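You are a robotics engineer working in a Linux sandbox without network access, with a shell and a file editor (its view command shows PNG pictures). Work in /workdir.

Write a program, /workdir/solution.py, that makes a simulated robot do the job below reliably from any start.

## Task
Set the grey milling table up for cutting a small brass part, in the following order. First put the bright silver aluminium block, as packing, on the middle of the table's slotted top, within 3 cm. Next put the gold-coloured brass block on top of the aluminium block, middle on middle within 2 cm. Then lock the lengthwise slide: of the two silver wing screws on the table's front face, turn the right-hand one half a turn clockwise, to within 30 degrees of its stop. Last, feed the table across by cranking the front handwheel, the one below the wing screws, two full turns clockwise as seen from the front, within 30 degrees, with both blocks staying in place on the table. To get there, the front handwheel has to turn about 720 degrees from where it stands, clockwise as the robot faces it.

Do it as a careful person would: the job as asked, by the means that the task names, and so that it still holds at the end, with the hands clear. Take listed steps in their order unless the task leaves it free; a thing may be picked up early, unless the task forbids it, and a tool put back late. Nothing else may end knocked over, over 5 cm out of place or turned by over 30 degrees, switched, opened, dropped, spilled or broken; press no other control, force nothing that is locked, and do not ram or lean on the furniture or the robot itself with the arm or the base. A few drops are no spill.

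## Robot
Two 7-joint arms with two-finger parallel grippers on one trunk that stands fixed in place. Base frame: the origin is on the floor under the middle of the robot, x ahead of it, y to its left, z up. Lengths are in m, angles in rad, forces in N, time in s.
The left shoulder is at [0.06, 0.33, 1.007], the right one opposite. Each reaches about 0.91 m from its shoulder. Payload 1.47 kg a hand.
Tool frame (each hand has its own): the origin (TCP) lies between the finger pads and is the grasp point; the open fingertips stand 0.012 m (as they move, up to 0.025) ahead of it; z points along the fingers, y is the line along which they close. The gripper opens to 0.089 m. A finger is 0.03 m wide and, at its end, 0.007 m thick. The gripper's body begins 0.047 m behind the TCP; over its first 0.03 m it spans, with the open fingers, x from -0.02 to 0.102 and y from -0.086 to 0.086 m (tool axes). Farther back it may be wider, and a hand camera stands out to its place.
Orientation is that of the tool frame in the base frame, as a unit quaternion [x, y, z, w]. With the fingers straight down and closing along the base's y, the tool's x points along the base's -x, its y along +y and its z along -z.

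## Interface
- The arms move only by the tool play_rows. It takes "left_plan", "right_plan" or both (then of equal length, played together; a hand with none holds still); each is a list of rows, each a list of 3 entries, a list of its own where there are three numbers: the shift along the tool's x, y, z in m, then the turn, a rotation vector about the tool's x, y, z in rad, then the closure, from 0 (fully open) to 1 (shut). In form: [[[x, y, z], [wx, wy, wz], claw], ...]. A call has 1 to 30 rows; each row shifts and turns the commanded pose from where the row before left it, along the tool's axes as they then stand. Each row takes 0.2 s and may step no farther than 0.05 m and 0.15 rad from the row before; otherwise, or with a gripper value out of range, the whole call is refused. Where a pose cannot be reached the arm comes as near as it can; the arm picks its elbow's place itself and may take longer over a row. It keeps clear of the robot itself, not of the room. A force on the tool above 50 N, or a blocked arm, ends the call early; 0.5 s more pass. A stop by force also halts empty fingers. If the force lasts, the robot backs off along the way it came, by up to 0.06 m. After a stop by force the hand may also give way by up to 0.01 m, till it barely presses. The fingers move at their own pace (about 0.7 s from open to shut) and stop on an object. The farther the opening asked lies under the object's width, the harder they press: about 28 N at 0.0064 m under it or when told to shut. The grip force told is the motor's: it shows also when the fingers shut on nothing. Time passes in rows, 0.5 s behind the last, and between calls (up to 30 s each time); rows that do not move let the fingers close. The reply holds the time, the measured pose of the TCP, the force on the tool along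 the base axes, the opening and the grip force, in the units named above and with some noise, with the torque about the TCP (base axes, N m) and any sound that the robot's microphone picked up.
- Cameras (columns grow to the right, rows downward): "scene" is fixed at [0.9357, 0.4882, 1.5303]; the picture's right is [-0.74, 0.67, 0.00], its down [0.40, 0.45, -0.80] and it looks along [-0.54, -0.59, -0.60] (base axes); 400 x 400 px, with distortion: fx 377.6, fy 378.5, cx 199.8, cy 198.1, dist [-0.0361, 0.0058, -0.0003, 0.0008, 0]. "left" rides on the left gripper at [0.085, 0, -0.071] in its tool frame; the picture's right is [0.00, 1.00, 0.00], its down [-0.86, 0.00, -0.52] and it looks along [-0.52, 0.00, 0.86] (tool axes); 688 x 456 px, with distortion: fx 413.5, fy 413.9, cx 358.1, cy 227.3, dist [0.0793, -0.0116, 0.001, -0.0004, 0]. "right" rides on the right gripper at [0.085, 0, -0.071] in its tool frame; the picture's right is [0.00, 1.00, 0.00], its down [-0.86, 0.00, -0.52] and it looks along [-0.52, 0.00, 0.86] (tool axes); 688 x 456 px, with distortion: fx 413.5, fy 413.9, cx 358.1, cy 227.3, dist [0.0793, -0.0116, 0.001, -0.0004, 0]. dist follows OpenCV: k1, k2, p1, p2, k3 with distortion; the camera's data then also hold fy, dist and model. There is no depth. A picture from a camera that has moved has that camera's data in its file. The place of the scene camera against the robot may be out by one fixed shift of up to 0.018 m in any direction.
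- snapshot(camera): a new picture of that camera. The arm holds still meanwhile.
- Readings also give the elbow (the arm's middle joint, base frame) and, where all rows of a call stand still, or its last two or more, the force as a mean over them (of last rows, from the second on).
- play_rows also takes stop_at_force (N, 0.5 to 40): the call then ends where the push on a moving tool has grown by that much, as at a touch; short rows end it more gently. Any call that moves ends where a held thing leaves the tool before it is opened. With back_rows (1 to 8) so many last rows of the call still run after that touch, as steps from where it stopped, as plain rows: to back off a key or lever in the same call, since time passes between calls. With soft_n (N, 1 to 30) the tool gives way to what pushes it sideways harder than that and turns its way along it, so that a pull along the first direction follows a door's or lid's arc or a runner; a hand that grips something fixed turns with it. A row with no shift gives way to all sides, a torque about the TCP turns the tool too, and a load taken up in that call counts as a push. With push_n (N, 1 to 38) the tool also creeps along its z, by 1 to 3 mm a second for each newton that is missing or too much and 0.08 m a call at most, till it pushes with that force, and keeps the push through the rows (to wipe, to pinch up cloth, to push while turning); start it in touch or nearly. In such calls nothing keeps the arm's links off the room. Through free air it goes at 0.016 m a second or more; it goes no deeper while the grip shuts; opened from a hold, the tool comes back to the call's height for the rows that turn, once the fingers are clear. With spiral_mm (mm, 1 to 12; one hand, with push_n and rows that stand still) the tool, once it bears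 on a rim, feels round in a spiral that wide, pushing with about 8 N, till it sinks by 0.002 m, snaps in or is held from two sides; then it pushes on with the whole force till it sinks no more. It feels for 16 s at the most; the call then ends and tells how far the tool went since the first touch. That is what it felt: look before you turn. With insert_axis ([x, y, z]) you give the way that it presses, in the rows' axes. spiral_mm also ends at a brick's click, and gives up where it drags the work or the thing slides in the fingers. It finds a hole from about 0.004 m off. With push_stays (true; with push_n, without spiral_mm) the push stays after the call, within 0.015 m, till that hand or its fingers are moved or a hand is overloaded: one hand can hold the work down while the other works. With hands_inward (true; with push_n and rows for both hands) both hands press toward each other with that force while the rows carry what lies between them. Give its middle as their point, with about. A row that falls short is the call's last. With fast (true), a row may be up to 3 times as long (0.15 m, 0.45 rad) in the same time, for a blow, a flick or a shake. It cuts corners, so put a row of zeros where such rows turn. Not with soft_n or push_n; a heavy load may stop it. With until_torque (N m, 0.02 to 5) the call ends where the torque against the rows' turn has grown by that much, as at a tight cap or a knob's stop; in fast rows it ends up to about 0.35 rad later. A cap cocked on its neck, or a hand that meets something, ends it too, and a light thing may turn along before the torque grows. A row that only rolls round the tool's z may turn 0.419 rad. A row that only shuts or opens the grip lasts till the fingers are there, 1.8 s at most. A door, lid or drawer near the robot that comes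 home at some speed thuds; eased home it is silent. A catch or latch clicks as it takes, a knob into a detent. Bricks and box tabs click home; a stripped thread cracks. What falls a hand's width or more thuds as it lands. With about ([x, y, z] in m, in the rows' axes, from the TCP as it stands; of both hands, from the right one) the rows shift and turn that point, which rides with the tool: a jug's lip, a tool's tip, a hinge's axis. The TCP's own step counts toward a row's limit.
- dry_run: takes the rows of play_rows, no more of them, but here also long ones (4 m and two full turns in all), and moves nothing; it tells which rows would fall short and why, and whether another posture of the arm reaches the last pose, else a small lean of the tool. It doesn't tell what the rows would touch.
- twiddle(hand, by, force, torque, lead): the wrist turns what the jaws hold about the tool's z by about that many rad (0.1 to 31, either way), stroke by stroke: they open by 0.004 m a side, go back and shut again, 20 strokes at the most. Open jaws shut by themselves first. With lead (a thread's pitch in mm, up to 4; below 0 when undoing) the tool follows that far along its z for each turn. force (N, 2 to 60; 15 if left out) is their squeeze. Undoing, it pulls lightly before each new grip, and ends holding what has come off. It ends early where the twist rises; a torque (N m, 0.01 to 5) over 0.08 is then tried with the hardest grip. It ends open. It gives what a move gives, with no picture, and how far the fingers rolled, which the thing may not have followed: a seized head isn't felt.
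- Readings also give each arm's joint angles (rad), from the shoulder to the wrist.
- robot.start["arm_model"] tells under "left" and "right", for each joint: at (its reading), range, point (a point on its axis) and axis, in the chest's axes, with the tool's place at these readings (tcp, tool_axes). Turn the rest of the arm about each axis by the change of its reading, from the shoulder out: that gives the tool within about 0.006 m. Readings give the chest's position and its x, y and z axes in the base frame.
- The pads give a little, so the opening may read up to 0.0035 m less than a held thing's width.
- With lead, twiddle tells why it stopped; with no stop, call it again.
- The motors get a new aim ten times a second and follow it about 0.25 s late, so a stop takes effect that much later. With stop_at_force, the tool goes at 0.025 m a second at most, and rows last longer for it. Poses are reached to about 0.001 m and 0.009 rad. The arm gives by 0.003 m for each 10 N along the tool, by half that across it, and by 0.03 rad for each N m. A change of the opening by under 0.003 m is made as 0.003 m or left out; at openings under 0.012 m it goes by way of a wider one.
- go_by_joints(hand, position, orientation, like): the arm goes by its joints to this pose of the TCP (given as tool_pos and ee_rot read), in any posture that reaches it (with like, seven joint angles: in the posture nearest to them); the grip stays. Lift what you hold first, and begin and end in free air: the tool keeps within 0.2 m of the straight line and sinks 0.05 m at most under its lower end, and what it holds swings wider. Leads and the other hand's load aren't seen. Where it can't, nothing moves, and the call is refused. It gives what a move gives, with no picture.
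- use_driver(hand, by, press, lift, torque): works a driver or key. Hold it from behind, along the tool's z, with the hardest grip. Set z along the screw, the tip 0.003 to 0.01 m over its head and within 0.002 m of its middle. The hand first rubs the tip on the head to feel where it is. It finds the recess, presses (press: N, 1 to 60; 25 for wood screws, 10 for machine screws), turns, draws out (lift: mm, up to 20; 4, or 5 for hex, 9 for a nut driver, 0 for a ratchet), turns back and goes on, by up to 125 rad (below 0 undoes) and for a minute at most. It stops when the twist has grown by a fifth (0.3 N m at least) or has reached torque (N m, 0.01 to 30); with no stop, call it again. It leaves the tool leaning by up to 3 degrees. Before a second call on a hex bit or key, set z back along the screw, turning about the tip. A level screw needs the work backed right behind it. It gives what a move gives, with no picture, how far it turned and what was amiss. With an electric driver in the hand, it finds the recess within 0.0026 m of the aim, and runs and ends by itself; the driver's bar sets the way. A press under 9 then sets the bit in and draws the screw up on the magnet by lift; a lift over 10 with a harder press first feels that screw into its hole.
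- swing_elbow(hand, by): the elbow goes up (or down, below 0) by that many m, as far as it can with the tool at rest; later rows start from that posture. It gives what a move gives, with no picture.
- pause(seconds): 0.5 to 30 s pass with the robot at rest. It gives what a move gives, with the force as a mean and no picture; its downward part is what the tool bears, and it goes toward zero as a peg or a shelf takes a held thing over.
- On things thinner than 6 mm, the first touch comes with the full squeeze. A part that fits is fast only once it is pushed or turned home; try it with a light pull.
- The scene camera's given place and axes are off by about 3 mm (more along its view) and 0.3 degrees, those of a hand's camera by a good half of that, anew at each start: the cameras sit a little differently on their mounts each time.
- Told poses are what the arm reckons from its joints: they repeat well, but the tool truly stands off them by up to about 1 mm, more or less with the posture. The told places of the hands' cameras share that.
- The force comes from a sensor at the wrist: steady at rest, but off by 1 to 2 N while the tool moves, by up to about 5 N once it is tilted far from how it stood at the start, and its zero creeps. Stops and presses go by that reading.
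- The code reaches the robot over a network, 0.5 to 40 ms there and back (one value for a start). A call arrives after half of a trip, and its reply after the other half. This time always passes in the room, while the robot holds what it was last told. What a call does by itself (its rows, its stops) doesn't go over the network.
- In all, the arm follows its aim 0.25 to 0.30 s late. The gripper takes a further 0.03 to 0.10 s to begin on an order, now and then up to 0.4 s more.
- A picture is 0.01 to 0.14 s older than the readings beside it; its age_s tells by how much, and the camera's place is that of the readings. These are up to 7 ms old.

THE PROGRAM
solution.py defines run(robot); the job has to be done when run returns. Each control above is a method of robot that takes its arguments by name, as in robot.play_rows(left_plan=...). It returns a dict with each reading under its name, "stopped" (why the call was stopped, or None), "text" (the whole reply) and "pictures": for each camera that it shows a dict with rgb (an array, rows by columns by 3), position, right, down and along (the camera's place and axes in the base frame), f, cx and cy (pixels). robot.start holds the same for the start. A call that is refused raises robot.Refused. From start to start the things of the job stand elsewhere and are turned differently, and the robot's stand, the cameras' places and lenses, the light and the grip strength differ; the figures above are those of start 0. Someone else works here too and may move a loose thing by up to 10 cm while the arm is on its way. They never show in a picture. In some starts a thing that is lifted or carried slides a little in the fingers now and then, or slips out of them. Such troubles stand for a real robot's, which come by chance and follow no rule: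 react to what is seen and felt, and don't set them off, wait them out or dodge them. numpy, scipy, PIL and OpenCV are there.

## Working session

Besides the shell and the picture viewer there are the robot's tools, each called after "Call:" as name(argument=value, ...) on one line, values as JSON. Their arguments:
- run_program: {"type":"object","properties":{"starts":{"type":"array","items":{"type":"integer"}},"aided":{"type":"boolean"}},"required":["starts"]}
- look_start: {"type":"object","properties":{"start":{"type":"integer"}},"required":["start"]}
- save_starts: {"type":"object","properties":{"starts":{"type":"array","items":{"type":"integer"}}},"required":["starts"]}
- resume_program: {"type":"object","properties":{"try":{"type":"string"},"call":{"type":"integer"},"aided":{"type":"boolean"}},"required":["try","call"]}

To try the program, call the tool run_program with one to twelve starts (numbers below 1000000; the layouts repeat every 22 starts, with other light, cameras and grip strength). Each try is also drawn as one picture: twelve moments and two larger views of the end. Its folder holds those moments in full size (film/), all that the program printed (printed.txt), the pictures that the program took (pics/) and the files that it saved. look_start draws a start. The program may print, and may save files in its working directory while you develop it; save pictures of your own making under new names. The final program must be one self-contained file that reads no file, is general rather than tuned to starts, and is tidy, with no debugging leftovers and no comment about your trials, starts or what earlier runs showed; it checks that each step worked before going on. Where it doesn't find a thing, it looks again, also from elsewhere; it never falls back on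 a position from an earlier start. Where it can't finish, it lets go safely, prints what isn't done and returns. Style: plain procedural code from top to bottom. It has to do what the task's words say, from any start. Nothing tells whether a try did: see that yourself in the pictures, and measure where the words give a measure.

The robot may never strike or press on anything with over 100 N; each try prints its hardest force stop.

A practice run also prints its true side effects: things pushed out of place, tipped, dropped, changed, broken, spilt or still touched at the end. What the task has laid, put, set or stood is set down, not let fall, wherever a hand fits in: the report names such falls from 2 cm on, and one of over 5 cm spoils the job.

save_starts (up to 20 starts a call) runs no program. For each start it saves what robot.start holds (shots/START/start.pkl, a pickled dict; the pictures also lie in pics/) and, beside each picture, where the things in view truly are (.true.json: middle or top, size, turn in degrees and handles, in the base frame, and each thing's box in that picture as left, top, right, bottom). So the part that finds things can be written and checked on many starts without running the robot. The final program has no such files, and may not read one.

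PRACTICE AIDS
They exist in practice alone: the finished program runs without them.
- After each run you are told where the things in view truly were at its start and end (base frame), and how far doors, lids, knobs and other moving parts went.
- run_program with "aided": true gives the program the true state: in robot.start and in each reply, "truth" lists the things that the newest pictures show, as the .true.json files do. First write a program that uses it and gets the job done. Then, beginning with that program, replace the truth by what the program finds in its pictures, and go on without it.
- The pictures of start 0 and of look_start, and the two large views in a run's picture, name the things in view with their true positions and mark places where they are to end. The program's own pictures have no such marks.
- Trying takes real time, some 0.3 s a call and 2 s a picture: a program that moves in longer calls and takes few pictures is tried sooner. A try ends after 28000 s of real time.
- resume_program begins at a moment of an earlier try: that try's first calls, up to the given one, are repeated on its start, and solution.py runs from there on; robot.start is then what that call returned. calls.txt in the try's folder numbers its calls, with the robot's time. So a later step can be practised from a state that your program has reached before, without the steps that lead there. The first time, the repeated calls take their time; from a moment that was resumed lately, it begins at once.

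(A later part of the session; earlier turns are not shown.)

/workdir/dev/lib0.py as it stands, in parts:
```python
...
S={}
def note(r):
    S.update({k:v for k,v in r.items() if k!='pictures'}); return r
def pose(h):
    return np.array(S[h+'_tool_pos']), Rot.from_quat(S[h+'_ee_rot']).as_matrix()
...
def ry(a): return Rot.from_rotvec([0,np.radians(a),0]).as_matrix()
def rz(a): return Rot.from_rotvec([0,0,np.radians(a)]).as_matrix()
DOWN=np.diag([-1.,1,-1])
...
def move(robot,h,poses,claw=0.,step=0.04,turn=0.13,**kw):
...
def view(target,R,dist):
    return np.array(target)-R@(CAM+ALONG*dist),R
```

View /workdir/view/a.png

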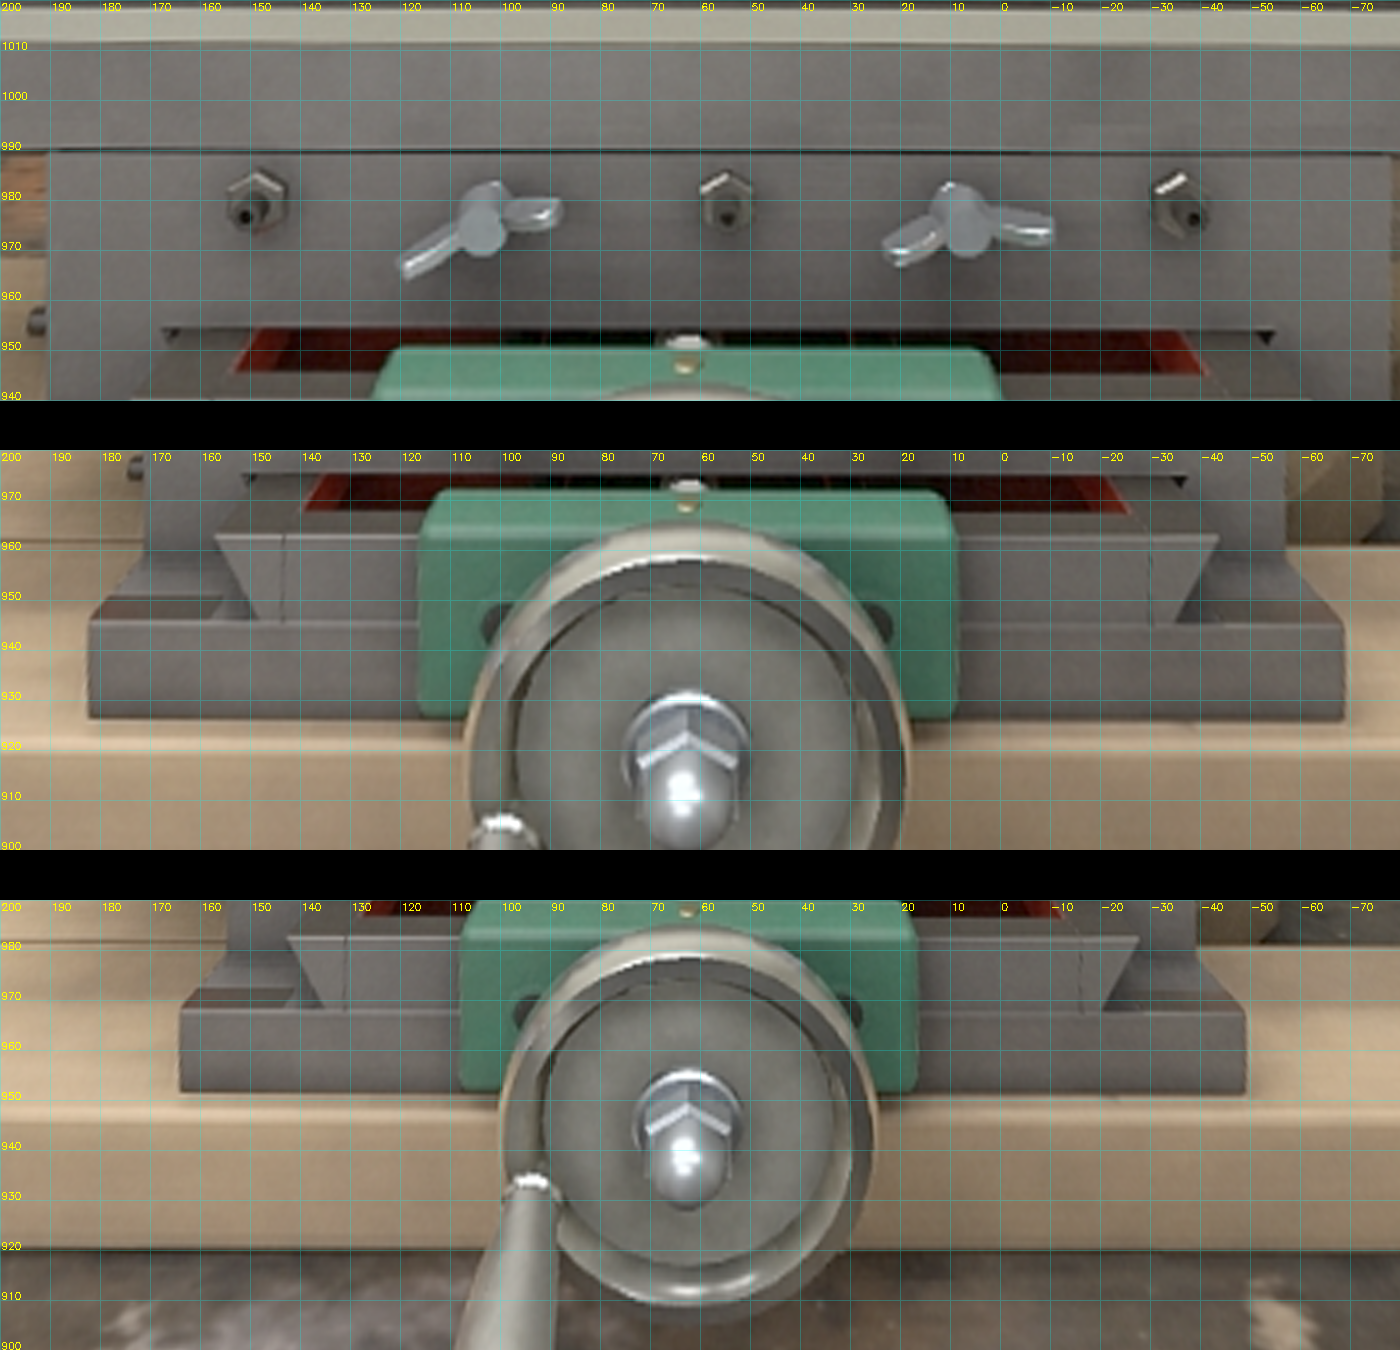

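View /workdir/view/b.png

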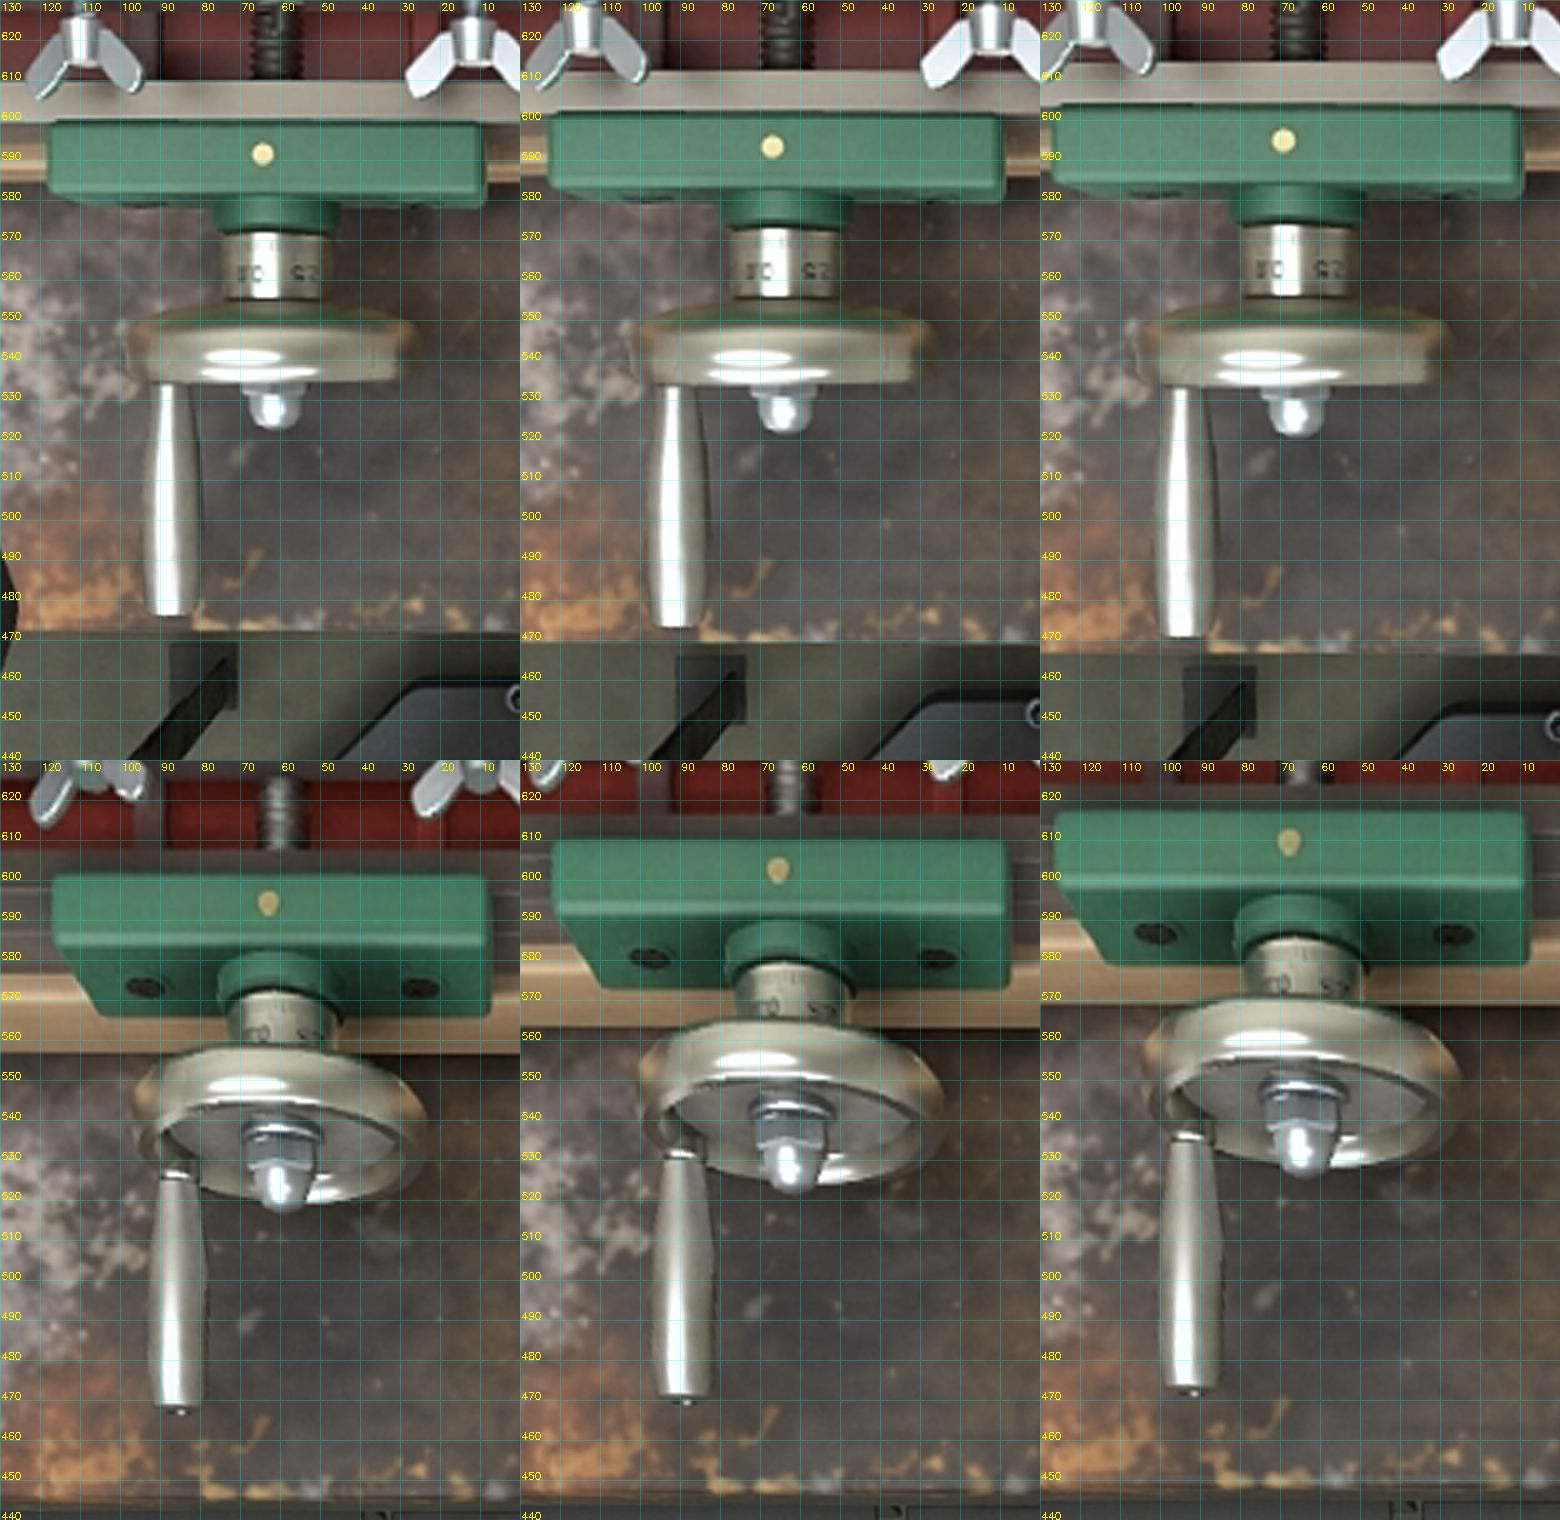

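```bash
cd /workdir; cat > dev/clear.py <<'E'
import numpy as np
from scipy.spatial.transform import Rotation as Rot
def box_pts(lo,hi,s=0.003):
    ax=[np.linspace(a,b,max(2,int(np.ceil(abs(b-a)/s))+1)) for a,b in zip(lo,hi)]
    G=np.stack(np.meshgrid(*ax,indexing='ij'),-1).reshape(-1,3)
    on=np.zeros(len(G),bool)
    for i in range(3): on|=(G[:,i]==ax[i][0])|(G[:,i]==ax[i][-1])
    return G[on]
def hand(w):
    h=w/2; dz=np.interp(w,[0,0.02,0.04,0.06,0.089],[0,0,-0.001,-0.004,-0.013])
    ky=np.interp(w,[0,0.04,0.089],[0.051,0.070,0.086]); kz=np.interp(w,[0,0.04,0.089],[-0.038,-0.048,-0.068])
    parts={}
    f=[]
    for s in (1,-1):
        f.append(box_pts([-0.016,h,-0.017+dz],[0.016,h+0.007,0.025+dz],0.002)*[1,s,1])
        f.append(box_pts([-0.009,h,-0.025+dz],[0.009,h+0.013,0.014+dz],0.002)*[1,s,1])
        for t in np.linspace(0,1,12):
            y=(h+0.012)*(1-t)+(ky-0.004)*t; z=(-0.021+dz)*(1-t)+(kz-0.003)*t
            r=0.014 if t<0.5 else 0.008
            f.append(box_pts([-r,y-0.004,z-0.005],[r,y+0.004,z+0.005],0.004)*[1,s,1])
    parts['fing']=np.vstack(f)
    b=[]
    for z in np.arange(-0.047,-0.156,-0.004):
        t=np.interp(-z,[0.047,0.155],[0.025,0.038]); b.append(box_pts([-t,-0.051,z],[t,0.051,z],0.004))
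    parts['body']=np.vstack(b)
    parts['motor']=box_pts([-0.057,-0.017,-0.122],[-0.03,0.017,-0.083])
    parts['cam']=box_pts([0.073,-0.014,-0.10],[0.11,0.014,-0.064])
    parts['wrist']=np.array([[0.045*np.cos(a),0.045*np.sin(a),z] for a in np.arange(0,6.28,0.2) for z in np.arange(-0.155,-0.30,-0.01)])
    return parts
def sbox(P,lo,hi):
    c=(np.array(lo)+hi)/2; e=(np.array(hi)-lo)/2; q=np.abs(P-c)-e
    return np.linalg.norm(np.maximum(q,0),axis=1)+np.minimum(q.max(1),0)
def scyl(P,x0,x1,y,z,r):
    q=np.stack([np.abs(P[:,0]-(x0+x1)/2)-(x1-x0)/2,np.hypot(P[:,1]-y,P[:,2]-z)-r],1)
    return np.linalg.norm(np.maximum(q,0),axis=1)+np.minimum(q.max(1),0)
def world(P,grip=True):
    d=dict(table=sbox(P,[0.629,-0.175,0.99],[0.801,0.275,1.012]),saddle=sbox(P,[0.629,-0.067,0.935],[0.8,0.177,0.99]),
      green=sbox(P,[0.582,0.008,0.926],[0.6,0.115,0.965]),dove=sbox(P,[0.6,-0.05,0.915],[0.8,0.16,0.954]),
      board=sbox(P,[0.594,-0.325,0.88],[0.77,0.333,0.915]),bench=sbox(P,[0.46,-1,0.7],[1,1,0.88]),
      wheel=scyl(P,0.535,0.554,0.061,0.946,0.038),hub=scyl(P,0.522,0.582,0.061,0.946,0.015),
      nut1=scyl(P,0.617,0.63,0.055,0.981,0.007),nut2=scyl(P,0.617,0.63,-0.036,0.981,0.007),lw=scyl(P,0.602,0.63,0.1,0.981,0.017))
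    if grip: d['grip']=scyl(P,0.471,0.535,0.092,0.934,0.008)
    return d
def clearance(p,R,w,grip=True):
    best=(9,'','')
    for n,Q in hand(w).items():
        for m,d in world(p+Q@R.T,grip).items():
            if d.min()<best[0]: best=(d.min(),n,m)
    return best
def cone(a,phi,camout=True):
    a=np.radians(a);phi=np.radians(phi)
    r=np.array([0,np.cos(phi),np.sin(phi)]); X=np.array([1.,0,0])
    z=np.cos(a)*X-np.sin(a)*r; x=np.sin(a)*X+np.cos(a)*r
    if not camout: x=-x
    return np.stack([x,np.cross(z,x),z],1)
E
python3 - <<'E'
import sys; sys.path.insert(0,'dev')
from clear import *
for a,depth,rad in ((15,0.613,0),(25,0.611,0),(35,0.611,0),(45,0.610,0),(35,0.611,0.004),(45,0.610,0.004)):
  for w in (0.010,0.022,0.032,0.044):
    s=''
    for phi in range(20,231,15):
        R=cone(a,phi)
        tip=np.array([depth,0.009,0.981])+rad*np.array([0,np.cos(np.radians(phi)),np.sin(np.radians(phi))])
        c=clearance(tip-R[:,2]*0.025,R,w)
        s+=f' {phi}:{c[0]*1e3:3.0f}{c[1][0]}{c[2][0]}'
    print(a,rad,w,s)
E
```

```text
15 0 0.01  20:-15bh 35:-12fh 50: -9fw 65: -9fw 80: -5bw 95: -2bw 110:  2fg 125:  0fg 140: -1fg 155: -0fg 170: -3fg 185: -2fg 200: -3bw 215: -6fw 230:-14cb
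15 0 0.022  20:-15bh 35:-15fh 50:-12fh 65: -9fw 80: -5fw 95: -2bw 110:  5fg 125:  1fg 140: -2fg 155: -4fg 170: -4fg 185: -7fg 200: -7fg 215: -8fg 230:-14cb
15 0 0.032  20:-15bh 35:-15fh 50:-12fh 65: -9fw 80: -6fw 95: -2bw 110:  5fd 125:  1fd 140: -0fd 155: -4fg 170: -7fg 185: -7fg 200: -9fg 215: -9fg 230:-14cb
15 0 0.044  20:-15bh 35:-14fh 50:-13fh 65: -9fw 80: -9fw 95: -2bw 110:  3fd 125: -2fd 140: -5fd 155: -6fd 170: -8fg 185: -9fg 200: -9fg 215: -9fg 230:-14cb
25 0 0.01  20:-15fh 35:-12fh 50: -9fw 65: -7fw 80: -1bw 95:  4fg 110:  2fg 125:  1fg 140: -1fg 155:  0fg 170: -1fg 185: -2fg 200: -2fg 215: -4bb 230:-25cb
25 0 0.022  20:-15fh 35:-15fh 50: -9fw 65: -7fw 80: -1bw 95:  4fg 110:  5fg 125:  1fg 140: -1fg 155: -3fg 170: -4fg 185: -5fg 200: -7fg 215: -8fg 230:-25cb
25 0 0.032  20:-14bh 35:-14fh 50: -9fw 65: -7fw 80: -1bw 95:  4fg 110:  6fd 125:  2fd 140:  0fg 155: -3fg 170: -6fg 185: -7fg 200: -9fg 215: -9fg 230:-25cb
25 0 0.044  20:-15fh 35:-14fh 50: -9fw 65: -9fw 80: -1fg 95:  5fg 110:  4fd 125: -1fd 140: -3fd 155: -4fd 170: -6fg 185: -9fg 200: -9fg 215: -9fg 230:-25cb
35 0 0.01  20:-15bh 35: -9bw 50: -9bw 65: -3bw 80:  2fg 95:  4fg 110:  2fg 125:  1fg 140: -0fg 155:  0fg 170:  1fg 185: -2fg 200: -2fg 215:-18bb 230:-32cb
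35 0 0.022  20:-15fh 35: -9bw 50: -9bw 65: -3bw 80:  1fg 95:  4fg 110:  5fg 125:  1fg 140: -1fg 155: -3fg 170: -3fg 185: -3fg 200: -7fg 215:-18bb 230:-32cb
35 0 0.032  20:-15bh 35: -9fw 50: -9bw 65: -3bw 80:  1fg 95:  5fg 110:  7fd 125:  3fd 140:  0fg 155: -2fg 170: -5fg 185: -7fg 200: -8fg 215:-18bb 230:-32cb
35 0 0.044  20:-15bh 35:-10fh 50: -9bw 65: -4fg 80:  0fg 95:  6fg 110:  6fd 125:  0fd 140: -2fd 155: -3fd 170: -5fd 185: -9fg 200: -9fg 215:-18bb 230:-32cb
45 0 0.01  20:-14bh 35: -9bw 50: -7bw 65:  1fg 80:  3fg 95:  5fg 110:  3fg 125:  1fg 140: -0fg 155:  0fg 170:  2fg 185: -1fg 200: -4cb 215:-29bb 230:-50bb
45 0 0.022  20:-14bh 35: -9bw 50: -7bw 65: -1fg 80:  2fg 95:  6fg 110:  6fg 125:  2fg 140: -1fg 155: -3fg 170: -3fg 185: -2fg 200: -6fg 215:-29bb 230:-50bb
45 0 0.032  20:-15fh 35: -9bw 50: -7bw 65: -2fg 80:  1fg 95:  7fg 110:  8fs 125:  5fd 140:  1fg 155: -3fg 170: -5fg 185: -7fg 200: -7fg 215:-29bb 230:-50bb
45 0 0.044  20:-15fh 35: -9bw 50: -7fg 65: -4fg 80:  1fg 95:  8fg 110:  6fn 125:  3fd 140:  0fd 155: -2fd 170: -5fd 185: -8fg 200: -8fg 215:-29bb 230:-50bb
35 0.004 0.01  20:-15fh 35: -9bw 50: -8bw 65: -2bw 80:  5fg 95:  7fg 110:  6fg 125:  4fg 140:  2fg 155:  2fg 170:  3fg 185:  0fg 200: -2fg 215:-20bb 230:-35cb
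35 0.004 0.022  20:-14bh 35: -9bw 50: -8bw 65: -2bw 80:  4fg 95:  8fg 110:  7fg 125:  4fg 140:  2fg 155: -0fg 170: -3fg 185: -2fg 200: -5fg 215:-20bb 230:-35cb
35 0.004 0.032  20:-15fh 35: -9fw 50: -8bw 65: -2bw 80:  4fg 95:  9fg 110:  9fs 125:  7fd 140:  3fg 155: -0fg 170: -3fg 185: -6fg 200: -6fg 215:-20bb 230:-35cb
35 0.004 0.044  20:-15fh 35: -9bw 50: -8bw 65: -2bw 80:  3fg 95: 10fg 110:  6fn 125:  3fn 140: -0fd 155: -2fd 170: -5fd 185: -6fg 200: -9fd 215:-20bb 230:-35cb
45 0.004 0.01  20:-15bh 35: -9bw 50: -5bw 65:  4fg 80:  7fg 95:  8ft 110:  7fg 125:  5fg 140:  2fg 155:  2fg 170:  3fg 185:  3fg 200: -5cb 215:-31bb 230:-51bb
45 0.004 0.022  20:-15bh 35: -9bw 50: -5bw 65:  2fg 80:  6fg 95:  8ft 110:  8fs 125:  5fg 140:  2fg 155: -1fg 170: -3fg 185: -2fg 200: -5cb 215:-31bb 230:-51bb
45 0.004 0.032  20:-15bh 35: -9bw 50: -5bw 65:  0fg 80:  5fg 95:  8ft 110:  8fs 125:  8fn 140:  4fg 155: -0fg 170: -3fg 185: -6fg 200: -7fd 215:-31bb 230:-51bb
45 0.004 0.044  20:-15fh 35: -9bw 50: -5bw 65: -2fg 80:  5fg 95:  9ft 110:  6fn 125:  3fn 140:  2fd 155: -0fd 170: -5fd 185: -7fd 200: -9fd 215:-31bb 230:-51bb
```

```bash
cd /workdir; python3 - <<'E'
import sys; sys.path.insert(0,'dev')
from clear import *
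for camout in (True,False):
 for a,depth,rad in ((45,0.608,0.007),(55,0.608,0.003),(55,0.608,0.007),(65,0.607,0.003),(65,0.607,0.007),(75,0.607,0.003)):
  for w in (0.003,0.014,0.034,0.042):
    s=''
    for phi in range(35,200,15):
        R=cone(a,phi,camout)
        tip=np.array([depth,0.009,0.981])+rad*np.array([0,np.cos(np.radians(phi)),np.sin(np.radians(phi))])
        c=clearance(tip-R[:,2]*0.025,R,w)
        s+=f' {phi}:{c[0]*1e3:3.0f}{c[1][0]}{c[2][0]}'
    print(int(camout),a,rad,w,s)
E
```

```text
1 45 0.007 0.003  35: -9bw 50: -3bw 65:  8fg 80: 10ft 95: 10ft 110: 10ft 125:  8fg 140:  7fg 155:  6fg 170:  6ct 185:  6fg
1 45 0.007 0.014  35: -9bw 50: -3bw 65:  6fg 80:  9fg 95: 10ft 110: 10ft 125:  8fg 140:  5fg 155:  2fg 170:  1fg 185:  2fg
1 45 0.007 0.034  35: -9bw 50: -3bw 65:  2fg 80:  8fg 95: 10ft 110: 10ft 125:  7fn 140:  6fn 155:  3fg 170: -2fg 185: -5fg
1 45 0.007 0.042  35: -9bw 50: -4fg 65:  1fg 80:  8fg 95: 11ft 110:  7fn 125:  3fn 140:  5fn 155:  2fd 170: -3fd 185: -6fd
1 55 0.003 0.003  35: -9bw 50:  5bw 65:  7fg 80:  8ft 95:  8ft 110:  8fs 125:  7fg 140:  6fg 155:  6fg 170:-11ct 185:  5fg
1 55 0.003 0.014  35: -9bw 50:  2fg 65:  4fg 80:  7fg 95:  8ft 110:  8fs 125:  6fg 140:  3fg 155:  1fg 170:-11ct 185:  2fg
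1 55 0.003 0.034  35: -9bw 50: -4fg 65:  1fg 80:  6fg 95:  8ft 110:  8fs 125:  7fn 140:  6fg 155:  1fg 170:-11ct 185: -7fg
1 55 0.003 0.042  35: -9bw 50: -6fg 65: -0fg 80:  6fg 95:  9ft 110:  7fn 125:  4fn 140:  5fd 155:  1fd 170:-11ct 185: -8fd
1 55 0.007 0.003  35: -8bw 50:  8fs 65:  8ft 80:  8ft 95:  8ft 110:  8ft 125:  8fs 140:  8fs 155:  7fg 170:-11ct 185:  6fd
1 55 0.007 0.014  35: -8bw 50:  5fg 65:  8fs 80:  8ft 95:  8ft 110:  8ft 125:  8fs 140:  7fg 155:  4fg 170:-11ct 185:  2fg
1 55 0.007 0.034  35: -8bw 50: -1fg 65:  4fg 80:  8ft 95:  8ft 110:  8fs 125:  6fn 140:  4fn 155:  5fg 170:-11ct 185: -5fd
1 55 0.007 0.042  35: -8bw 50: -3fg 65:  3fg 80:  9ft 95:  9ft 110:  7fn 125:  2fn 140:  3fn 155:  3fd 170:-11ct 185: -8fd
1 65 0.003 0.003  35: -0bw 50:  7fs 65:  7fs 80:  7fs 95:  7fs 110:  7fs 125:  7fs 140:  7fg 155:  5ct 170:-11ct 185: -1fd
1 65 0.003 0.014  35: -0bw 50:  4fg 65:  7fg 80:  7fs 95:  7fs 110:  7fs 125:  7fs 140:  6fg 155:  2fg 170:-11ct 185: -1fd
1 65 0.003 0.034  35: -5fg 50: -2fg 65:  3fg 80:  8fs 95:  8fs 110:  8fs 125:  6fn 140:  4fn 155:  3fg 170:-11ct 185: -6fg
1 65 0.003 0.042  35: -8fg 50: -4fg 65:  2fg 80:  8fs 95:  8fs 110:  7fn 125:  3fn 140:  3fn 155:  2fd 170:-11ct 185: -9fd
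1 65 0.007 0.003  35:  2bw 50:  7fs 65:  7fs 80:  7ft 95:  7ft 110:  7ft 125:  7fs 140:  7fs 155:  6ct 170:-11ct 185: -1fd
1 65 0.007 0.014  35:  2bw 50:  7fg 65:  7fs 80:  7ft 95:  7ft 110:  7fs 125:  7fs 140:  7fs 155:  5fn 170:-11ct 185: -1fd
1 65 0.007 0.034  35: -3fg 50:  1fg 65:  7fg 80:  8ft 95:  8ft 110:  8fs 125:  6fn 140:  3fn 155:  4fn 170:-11ct 185: -6fd
1 65 0.007 0.042  35: -6fg 50: -1fg 65:  5fg 80:  8ft 95:  8ft 110:  7fn 125:  2fn 140:  2fn 155:  3fd 170:-11ct 185: -9fd
1 75 0.003 0.003  35:-11bl 50:  4fl 65:  7fs 80:  7fs 95:  7fs 110:  7fs 125:  7fs 140:  7fs 155:  2ct 170:-11ct 185: -8fd
1 75 0.003 0.014  35:-11bl 50:  3fl 65:  7fs 80:  7fs 95:  7fs 110:  7fs 125:  7fs 140:  7fs 155:  2ct 170:-11ct 185: -8fd
1 75 0.003 0.034  35:-11bl 50:  0fg 65:  5fg 80:  7fs 95:  7fs 110:  7fs 125:  6fn 140:  1fn 155:  2fn 170:-11ct 185:-10fd
1 75 0.003 0.042  35:-11bl 50: -2fg 65:  4fg 80:  7fs 95:  7fs 110:  5fn 125:  2fn 140:  0fn 155:  2fn 170:-11ct 185:-10fd
0 45 0.007 0.003  35: -9bw 50: -3bw 65:  8fg 80: 10ft 95: 10ft 110: 10ft 125:  8fg 140:  7fg 155:  6fg 170:  7fg 185:  6fg
0 45 0.007 0.014  35: -9bw 50: -3bw 65:  6fg 80:  9fg 95: 10ft 110: 10ft 125:  8fg 140:  5fg 155:  2fg 170:  1fg 185:  2fg
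0 45 0.007 0.034  35: -9bw 50: -3bw 65:  2fg 80:  8fg 95: 10ft 110: 10ft 125:  7fn 140:  6fn 155:  3fg 170: -2fg 185: -5fg
0 45 0.007 0.042  35: -9bw 50: -4fg 65:  1fg 80:  8fg 95: 11ft 110:  7fn 125:  3fn 140:  5fn 155:  2fd 170: -3fd 185: -6fd
0 55 0.003 0.003  35: -9bw 50:  5bw 65:  7fg 80:  8ft 95:  8ft 110:  8fs 125:  7fg 140:  6fg 155:  6fg 170:  7fg 185:  5fg
0 55 0.003 0.014  35: -9bw 50:  2fg 65:  4fg 80:  7fg 95:  8ft 110:  8fs 125:  6fg 140:  3fg 155:  1fg 170:  1fg 185:  2fg
0 55 0.003 0.034  35: -9bw 50: -4fg 65:  1fg 80:  6fg 95:  8ft 110:  8fs 125:  7fn 140:  6fg 155:  1fg 170: -3fg 185: -7fg
0 55 0.003 0.042  35: -9bw 50: -6fg 65: -0fg 80:  6fg 95:  9ft 110:  7fn 125:  4fn 140:  5fd 155:  1fd 170: -4fd 185: -8fd
0 55 0.007 0.003  35: -8bw 50:  8fs 65:  8ft 80:  8ft 95:  8ft 110:  8ft 125:  8fs 140:  8fs 155:  7fg 170:  7fg 185:  6fd
0 55 0.007 0.014  35: -8bw 50:  5fg 65:  8fs 80:  8ft 95:  8ft 110:  8ft 125:  8fs 140:  7fg 155:  4fg 170:  2fg 185:  2fg
0 55 0.007 0.034  35: -8bw 50: -1fg 65:  4fg 80:  8ft 95:  8ft 110:  8fs 125:  6fn 140:  4fn 155:  5fg 170:  0fd 185: -5fd
0 55 0.007 0.042  35: -8bw 50: -3fg 65:  3fg 80:  9ft 95:  9ft 110:  7fn 125:  2fn 140:  3fn 155:  3fd 170: -3fd 185: -8fd
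0 65 0.003 0.003  35: -0bw 50:  7fs 65:  7fs 80:  7fs 95:  7fs 110:  7fs 125:  7fs 140:  7fg 155:  7fg 170:  4fd 185: -1fd
0 65 0.003 0.014  35: -0bw 50:  4fg 65:  7fg 80:  7fs 95:  7fs 110:  7fs 125:  7fs 140:  6fg 155:  2fg 170:  2fg 185: -1fd
0 65 0.003 0.034  35: -5fg 50: -2fg 65:  3fg 80:  8fs 95:  8fs 110:  8fs 125:  6fn 140:  4fn 155:  3fg 170: -1fg 185: -6fg
0 65 0.003 0.042  35: -8fg 50: -4fg 65:  2fg 80:  8fs 95:  8fs 110:  7fn 125:  3fn 140:  3fn 155:  2fd 170: -4fd 185: -9fd
0 65 0.007 0.003  35:  2bw 50:  7fs 65:  7fs 80:  7ft 95:  7ft 110:  7ft 125:  7fs 140:  7fs 155:  7fn 170:  6fn 185: -1fd
0 65 0.007 0.014  35:  2bw 50:  7fg 65:  7fs 80:  7ft 95:  7ft 110:  7fs 125:  7fs 140:  7fs 155:  5fn 170:  3fg 185: -1fd
0 65 0.007 0.034  35: -3fg 50:  1fg 65:  7fg 80:  8ft 95:  8ft 110:  8fs 125:  6fn 140:  3fn 155:  4fn 170:  0fd 185: -6fd
0 65 0.007 0.042  35: -6fg 50: -1fg 65:  5fg 80:  8ft 95:  8ft 110:  7fn 125:  2fn 140:  2fn 155:  3fd 170: -3fd 185: -9fd
0 75 0.003 0.003  35:-11bl 50:  4fl 65:  7fs 80:  7fs 95:  7fs 110:  7fs 125:  7fs 140:  7fs 155:  5mt 170: -5mt 185: -8fd
0 75 0.003 0.014  35:-11bl 50:  3fl 65:  7fs 80:  7fs 95:  7fs 110:  7fs 125:  7fs 140:  7fs 155:  2fn 170: -5mt 185: -8fd
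0 75 0.003 0.034  35:-11bl 50:  0fg 65:  5fg 80:  7fs 95:  7fs 110:  7fs 125:  6fn 140:  1fn 155:  2fn 170: -5mt 185:-10fd
0 75 0.003 0.042  35:-11bl 50: -2fg 65:  4fg 80:  7fs 95:  7fs 110:  5fn 125:  2fn 140:  0fn 155:  2fn 170: -5mt 185:-10fd
```

```bash
cd /workdir; cat dev/lib0.py > solution.py; cat >> solution.py <<'E'
TR={}
def tr(r):
    for t in r.get('truth',[]) if isinstance(r.get('truth'),list) else r.get('truth',{}).get('things',[]): TR[t['name']]=t
def snap(robot,c='right'):
    r=robot.snapshot(camera=c); tr(r); return r
def claw(w): return float(np.clip(1-w/0.0889,0,1))
def lean(yaw,tilt): return rz(yaw)@ry(-tilt)@rz(-180)@DOWN
def tipz(w): return 0.025-0.055+np.sqrt(0.055**2-(w/2-0.0105)**2)
def cone(a,phi):
    a=np.radians(a);phi=np.radians(phi)
    r=np.array([0,np.cos(phi),np.sin(phi)]); X=np.array([1.,0,0])
    z=np.cos(a)*X-np.sin(a)*r; x=np.sin(a)*X+np.cos(a)*r
    return np.stack([x,np.cross(z,x),z],1)
def grip(robot,c):
    r=note(robot.play_rows(right_plan=[[[0,0,0],[0,0,0],c]]*3))
    print('grip',S['right_gripper_width'],S['right_grip_force'],S['right_contact_force'],S['right_ft_torque'],S['right_tool_pos'],r['stopped'])
def carry(robot,name,goal):
    snap(robot); t=TR[name]; c=np.array(t['centre']); h=t['size'][2]
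    opts=[((t['yaw']+90+90*k+180)%360-180,t['size'][k%2]) for k in range(4)]
    yaw,w=min(opts,key=lambda o:abs(o[0]-15)+o[1]*500)
    print(name,t,yaw,w)
    R=lean(yaw,45); corner=np.array([-0.016,0,tipz(w)])
    p=c+[0,0,-h/2+0.004]-R@corner
    move(robot,'right',[(p+[0,0,0.1],R)],claw(w+0.02)); snap(robot)
    move(robot,'right',[(p,R)],claw(w+0.02),step=0.02)
    grip(robot,1.); snap(robot)
    gy=np.degrees(np.arctan2(goal[1]+0.33,goal[0]-0.06)); Q=lean(gy,45)
    q=goal+[0,0,0.004]-Q@corner
    up=p.copy(); up[2]=q[2]+0.025
    r=move(robot,'right',[(p+[0,0,0.03],R)],1.,step=0.02); print(r['text'])
    move(robot,'right',[(up,R),(q+[0,0,0.025],Q)],1.,step=0.03); snap(robot)
    r=move(robot,'right',[(q+[0,0,-0.006],Q)],1.,step=0.003,stop_at_force=4)
    grip(robot,claw(w+0.02))
    move(robot,'right',[(q+[0,0,0.06],Q),view(goal,lean(gy,45),0.25)],claw(w+0.02)); snap(robot)
    print(TR[name])
def run(robot):
    note(robot.start); tr(robot.start); print(type(robot.start['truth']))
    move(robot,'left',[([0.30,0.40,1.25],DOWN)])
    move(robot,'right',[([0.42,-0.15,1.18],rz(-90)@DOWN),([0.45,-0.12,1.15],lean(0,31))])
    top=np.array(TR['slotted table top']['top'])
    move(robot,'right',[view(TR['aluminium block']['centre'],lean(15,35),0.35)])
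    carry(robot,'aluminium block',top)
    move(robot,'right',[view(TR['brass block']['centre'],lean(15,35),0.35)])
    carry(robot,'brass block',top+[0,0,0.03])
    s=np.array(TR['right wing screw']['pivot'])
    def at(a,phi,depth,rad):
        R=cone(a,phi); return s+[depth,rad*np.cos(np.radians(phi)),rad*np.sin(np.radians(phi))]-R[:,2]*0.025,R
    def look():
        move(robot,'right',[view(s+[-0.02,0,0],lean(0,75),0.2)],claw(0.05)); snap(robot); print(TR['right wing screw'])
    look()
    p,R=at(42,80,-0.018,-0.002)
    move(robot,'right',[(p-R[:,2]*0.04,R)],claw(0.044)); snap(robot)
    move(robot,'right',[(p,R)],claw(0.044),step=0.01); snap(robot)
    grip(robot,1.); snap(robot)
    for phi in range(90,131,10):
        move(robot,'right',[at(42,phi,-0.018,-0.002)],1.,turn=0.09); print(S['right_ft_torque'])
    snap(robot); print(TR['right wing screw'])
    grip(robot,claw(0.040))
    p,R=pose('right'); move(robot,'right',[(p-R[:,2]*0.04,R)],claw(0.040))
    look()
    p,R=at(42,72,-0.021,0.007)
    move(robot,'right',[(p-R[:,2]*0.04,R)],claw(0.026)); snap(robot)
    move(robot,'right',[(p,R)],claw(0.026),step=0.01); snap(robot)
    grip(robot,1.); snap(robot); print(TR['right wing screw'])
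    for phi in range(82,183,10):
        move(robot,'right',[at(42,phi,-0.021,0.007)],1.,turn=0.09); print(S['right_ft_torque'])
        if phi>150: snap(robot); print(TR['right wing screw']['now'])
    grip(robot,claw(0.013))
    p,R=pose('right'); move(robot,'right',[(p-R[:,2]*0.04+[0,0,0.004],R)],claw(0.013))
    p,R=pose('right'); move(robot,'right',[(p+[0,0,0.06],R)],claw(0.013))
    look()
    c=np.array(TR['front handwheel']['pivot']); g=np.array(TR['front handwheel grip']['pivot'])
    rad=np.hypot(*(g-c)[1:]); a0=np.arctan2(*(g-c)[[2,1]])
    R=lean(0,48)
    def cr(a): return c+[-0.079,rad*np.cos(a),rad*np.sin(a)]-R[:,2]*0.008,R
    p,_=cr(a0)
    move(robot,'right',[(p-R[:,2]*0.06+[0,0,0.04],R),(p-R[:,2]*0.06,R)],claw(0.036)); snap(robot)
    move(robot,'right',[(p,R)],claw(0.036),step=0.015)
    grip(robot,1.); snap(robot)
    for k in range(8):
        move(robot,'right',[cr(a0+np.radians(90*k+10*(i+1))) for i in range(9)],1.)
        snap(robot); print(TR['front handwheel']['now'])
    grip(robot,claw(0.036))
    move(robot,'right',[(p-R[:,2]*0.08,R)],claw(0.036))
    look()
E
```

```text
(no output)
```

Call:
run_program(starts=[0], aided=true)

```text
start 0: the program ran to its end; ended at 110 s after 99 calls; force stops 1, the hardest at 50 N; side effects: none; picture: runs/005_start0/film.png
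truly, at the start (base frame, m): aluminium block middle [0.514, -0.139, 0.895], turned -71.0 degrees; slotted table top top [0.715, 0.047, 1.012], turned -90.0 degrees; brass block middle [0.491, -0.071, 0.892], turned -90.0 degrees; right wing screw middle [0.614, 0.009, 0.981], turned to 0.0 degrees (shut 0.0, open 180.0); front handwheel middle [0.547, 0.061, 0.946], turned to -0.1 degrees (shut 0.0, open 360.0); steel bush middle [0.51, -0.26, 0.895], turned -90.0 degrees; front handwheel grip middle [0.504, 0.092, 0.934], turned to 0.0 degrees (shut 0.0, open 360.0); left wing screw middle [0.614, 0.1, 0.981], turned to 0.0 degrees (shut 0.0, open 180.0); end handwheel middle [0.714, -0.228, 0.989], turned to 0.0 degrees (shut 0.0, open 360.0); long board middle [0.638, 0.004, 0.897], turned -90.0 degrees; slotted table middle [0.715, 0.039, 0.995], slid to -0.0 (shut -0.095, open 0.115)
truly, at the end (base frame, m): aluminium block middle [0.72, 0.047, 1.027], turned -61.0 degrees; slotted table top top [0.721, 0.047, 1.012], turned -90.0 degrees; brass block middle [0.722, 0.047, 1.054], turned -60.0 degrees; right wing screw middle [0.62, 0.009, 0.981], turned to 179.8 degrees (shut 0.0, open 180.0); front handwheel middle [0.548, 0.061, 0.946], turned to 710.5 degrees (shut 0.0, open 360.0); front handwheel grip middle [0.504, 0.089, 0.929], turned to 708.7 degrees (shut 0.0, open 360.0); left wing screw middle [0.62, 0.1, 0.981], turned to 0.0 degrees (shut 0.0, open 180.0); long board middle [0.638, 0.004, 0.897], turned -90.0 degrees; slotted table middle [0.721, 0.038, 0.995], slid to -0.0 (shut -0.095, open 0.115); cross slide table middle [0.693, 0.055, 0.94], turned -90.0 degrees; saddle middle [0.72, 0.055, 0.966], slid to 0.0059 (shut -0.025, open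 0.075); mitred board middle [0.726, 0.082, 0.897], turned -90.0 degrees; steel bush middle [0.51, -0.26, 0.895], turned -90.0 degrees; end handwheel middle [0.721, -0.228, 0.989], turned to 0.1 degrees (shut 0.0, open 360.0); narrow bench drawer middle [0.65, 0.152, 0.773], slid to 0.0 (shut 0.0, open 0.3); wide bench drawer middle [0.641, -0.168, 0.768], slid to 0.0 (shut 0.0, open 0.3)
truly, parts that move: right wing screw turns from 0 (shut) to 180 (open) degrees: 0 at the start, 0 to 179.8 on the way, 179.8 at the end; front handwheel turns from 0 (shut) to 360 (open) degrees: -0.1 at the start, -0.1 to 710.5 on the way, 710.5 at the end; front handwheel grip turns from 0 (shut) to 360 (open) degrees: 0 at the start, -1.8 to 708.7 on the way, 708.7 at the end; left wing screw turns from 0 (shut) to 180 (open) degrees: 0 at the start, 0 to 0 on the way, 0 at the end; end handwheel turns from 0 (shut) to 360 (open) degrees: 0 at the start, 0 to 0.1 on the way, 0.1 at the end; slotted table slides from -95 (shut) to 115 (open) mm: -0 at the start, -0 to -0 on the way, -0 at the end; short bolt's clamp plate slides from 0 (shut) to 66 (open) mm: 11 at the start, 11 to 11 on the way, 11 at the end; saddle slides from -25 (shut) to 75 (open) mm: -0 at the start, -0 to 5.9 on the way, 5.9 at the end
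129 t 77.8
right err mm [ 0.1  0.5 -0.1] deg [-0.11 -0.05 -0.23] q [-0.543, 0.906, 1.721, 2.342, -2.243, 1.641, 1.957] F [0.2, -0.6, -0.4] w 0.05 t 81.1
{'name': 'right wing screw', 'centre': [0.614, 0.009, 0.981], 'handles': [[0.608, 0.009, 0.981]], 'moves': 'turns', 'axis': [1.0, 0.0, 0.0], 'pivot': [0.629, 0.009, 0.981], 'now': 179.8, 'shut_open': [0.0, 180.0]}
right err mm [ 0.  -0.6 -0.2] deg [ 0.   0.2 -0. ] q [-0.213, 1.035, 1.73, 2.07, -1.824, 1.702, 1.862] F [0.0, -0.8, -0.4] w 0.036 t 82.8
right err mm [0.2 0.5 0.2] deg [-0.05  0.2   0.1 ] q [-0.208, 1.093, 1.613, 2.019, -1.93, 1.614, 1.834] F [0.3, -0.6, -0.3] w 0.036 t 84.2
grip 0.0161 27.9 [-0.9, -2.1, -0.3] [0.09, 0.02, 0.06] [0.4891, 0.0912, 0.9391] None
right err mm [0.  0.  0.1] deg [-0.15  0.35  0.06] q [-0.291, 1.058, 1.719, 2.04, -1.864, 1.637, 1.773] F [0.2, -0.3, -5.8] w 0.0161 t 87.8
90.0
right err mm [-0.1  2.4  5.2] deg [ 0.12 -0.52  0.3 ] q [-0.449, 1.079, 1.761, 2.187, -1.894, 1.607, 1.792] F [1.6, 4.0, 0.0] w 0.0161 t 90.2
169.1
right err mm [ 0.  -1.8  0.1] deg [-0.1  -0.67 -0.05] q [-0.365, 1.107, 1.637, 2.18, -1.972, 1.592, 1.868] F [-0.9, -1.7, 3.7] w 0.0161 t 92.5
266.6
right err mm [-0.1 -1.7 -4.2] deg [-0.16  0.71 -0.2 ] q [-0.211, 1.11, 1.616, 2.025, -1.936, 1.625, 1.834] F [-1.6, -3.3, -3.4] w 0.0161 t 95.0
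352.1
right err mm [ 0.   1.4 -0.3] deg [-0.16  0.35 -0.2 ] q [-0.284, 1.054, 1.714, 2.035, -1.862, 1.637, 1.778] F [-1.0, 0.6, -4.5] w 0.0161 t 97.4
447.4
right err mm [0.  0.6 1.8] deg [ 0.31 -0.67  0.14] q [-0.45, 1.094, 1.759, 2.197, -1.911, 1.618, 1.798] F [-1.2, 0.7, 2.0] w 0.0161 t 99.7
535.4
right err mm [-0.1 -1.6  0.3] deg [ 0.06 -0.31  0.15] q [-0.368, 1.108, 1.639, 2.178, -1.969, 1.583, 1.864] F [-0.4, -1.3, 5.1] w 0.0161 t 102.1
627.3
right err mm [ 0.1 -2.2 -4.8] deg [-0.42  0.82 -0.19] q [-0.208, 1.105, 1.611, 2.021, -1.929, 1.621, 1.834] F [-3.6, -6.9, -0.5] w 0.0161 t 104.4
710.4
grip 0.0357 0.0 [0.3, -1.1, -0.4] [0.11, -0.01, 0.11] [0.4892, 0.0888, 0.9346] None
right err mm [0.4 2.7 1.6] deg [ 0.37 -0.01  0.29] q [-0.202, 1.019, 1.77, 2.07, -1.794, 1.73, 1.869] F [0.0, -0.5, -0.5] w 0.0357 t 108.3
right err mm [-0.3 -0.3  0.2] deg [ 0.   -0.05 -0.  ] q [-0.552, 0.909, 1.726, 2.349, -2.244, 1.639, 1.955] F [0.3, -0.4, -0.1] w 0.0497 t 109.7
{'name': 'right wing screw', 'centre': [0.62, 0.009, 0.981], 'handles': [[0.614, 0.009, 0.981]], 'moves': 'turns', 'axis': [1.0, 0.0, 0.0], 'pivot': [0.635, 0.009, 0.981], 'now': 179.8, 'shut_open': [0.0, 180.0]}
```

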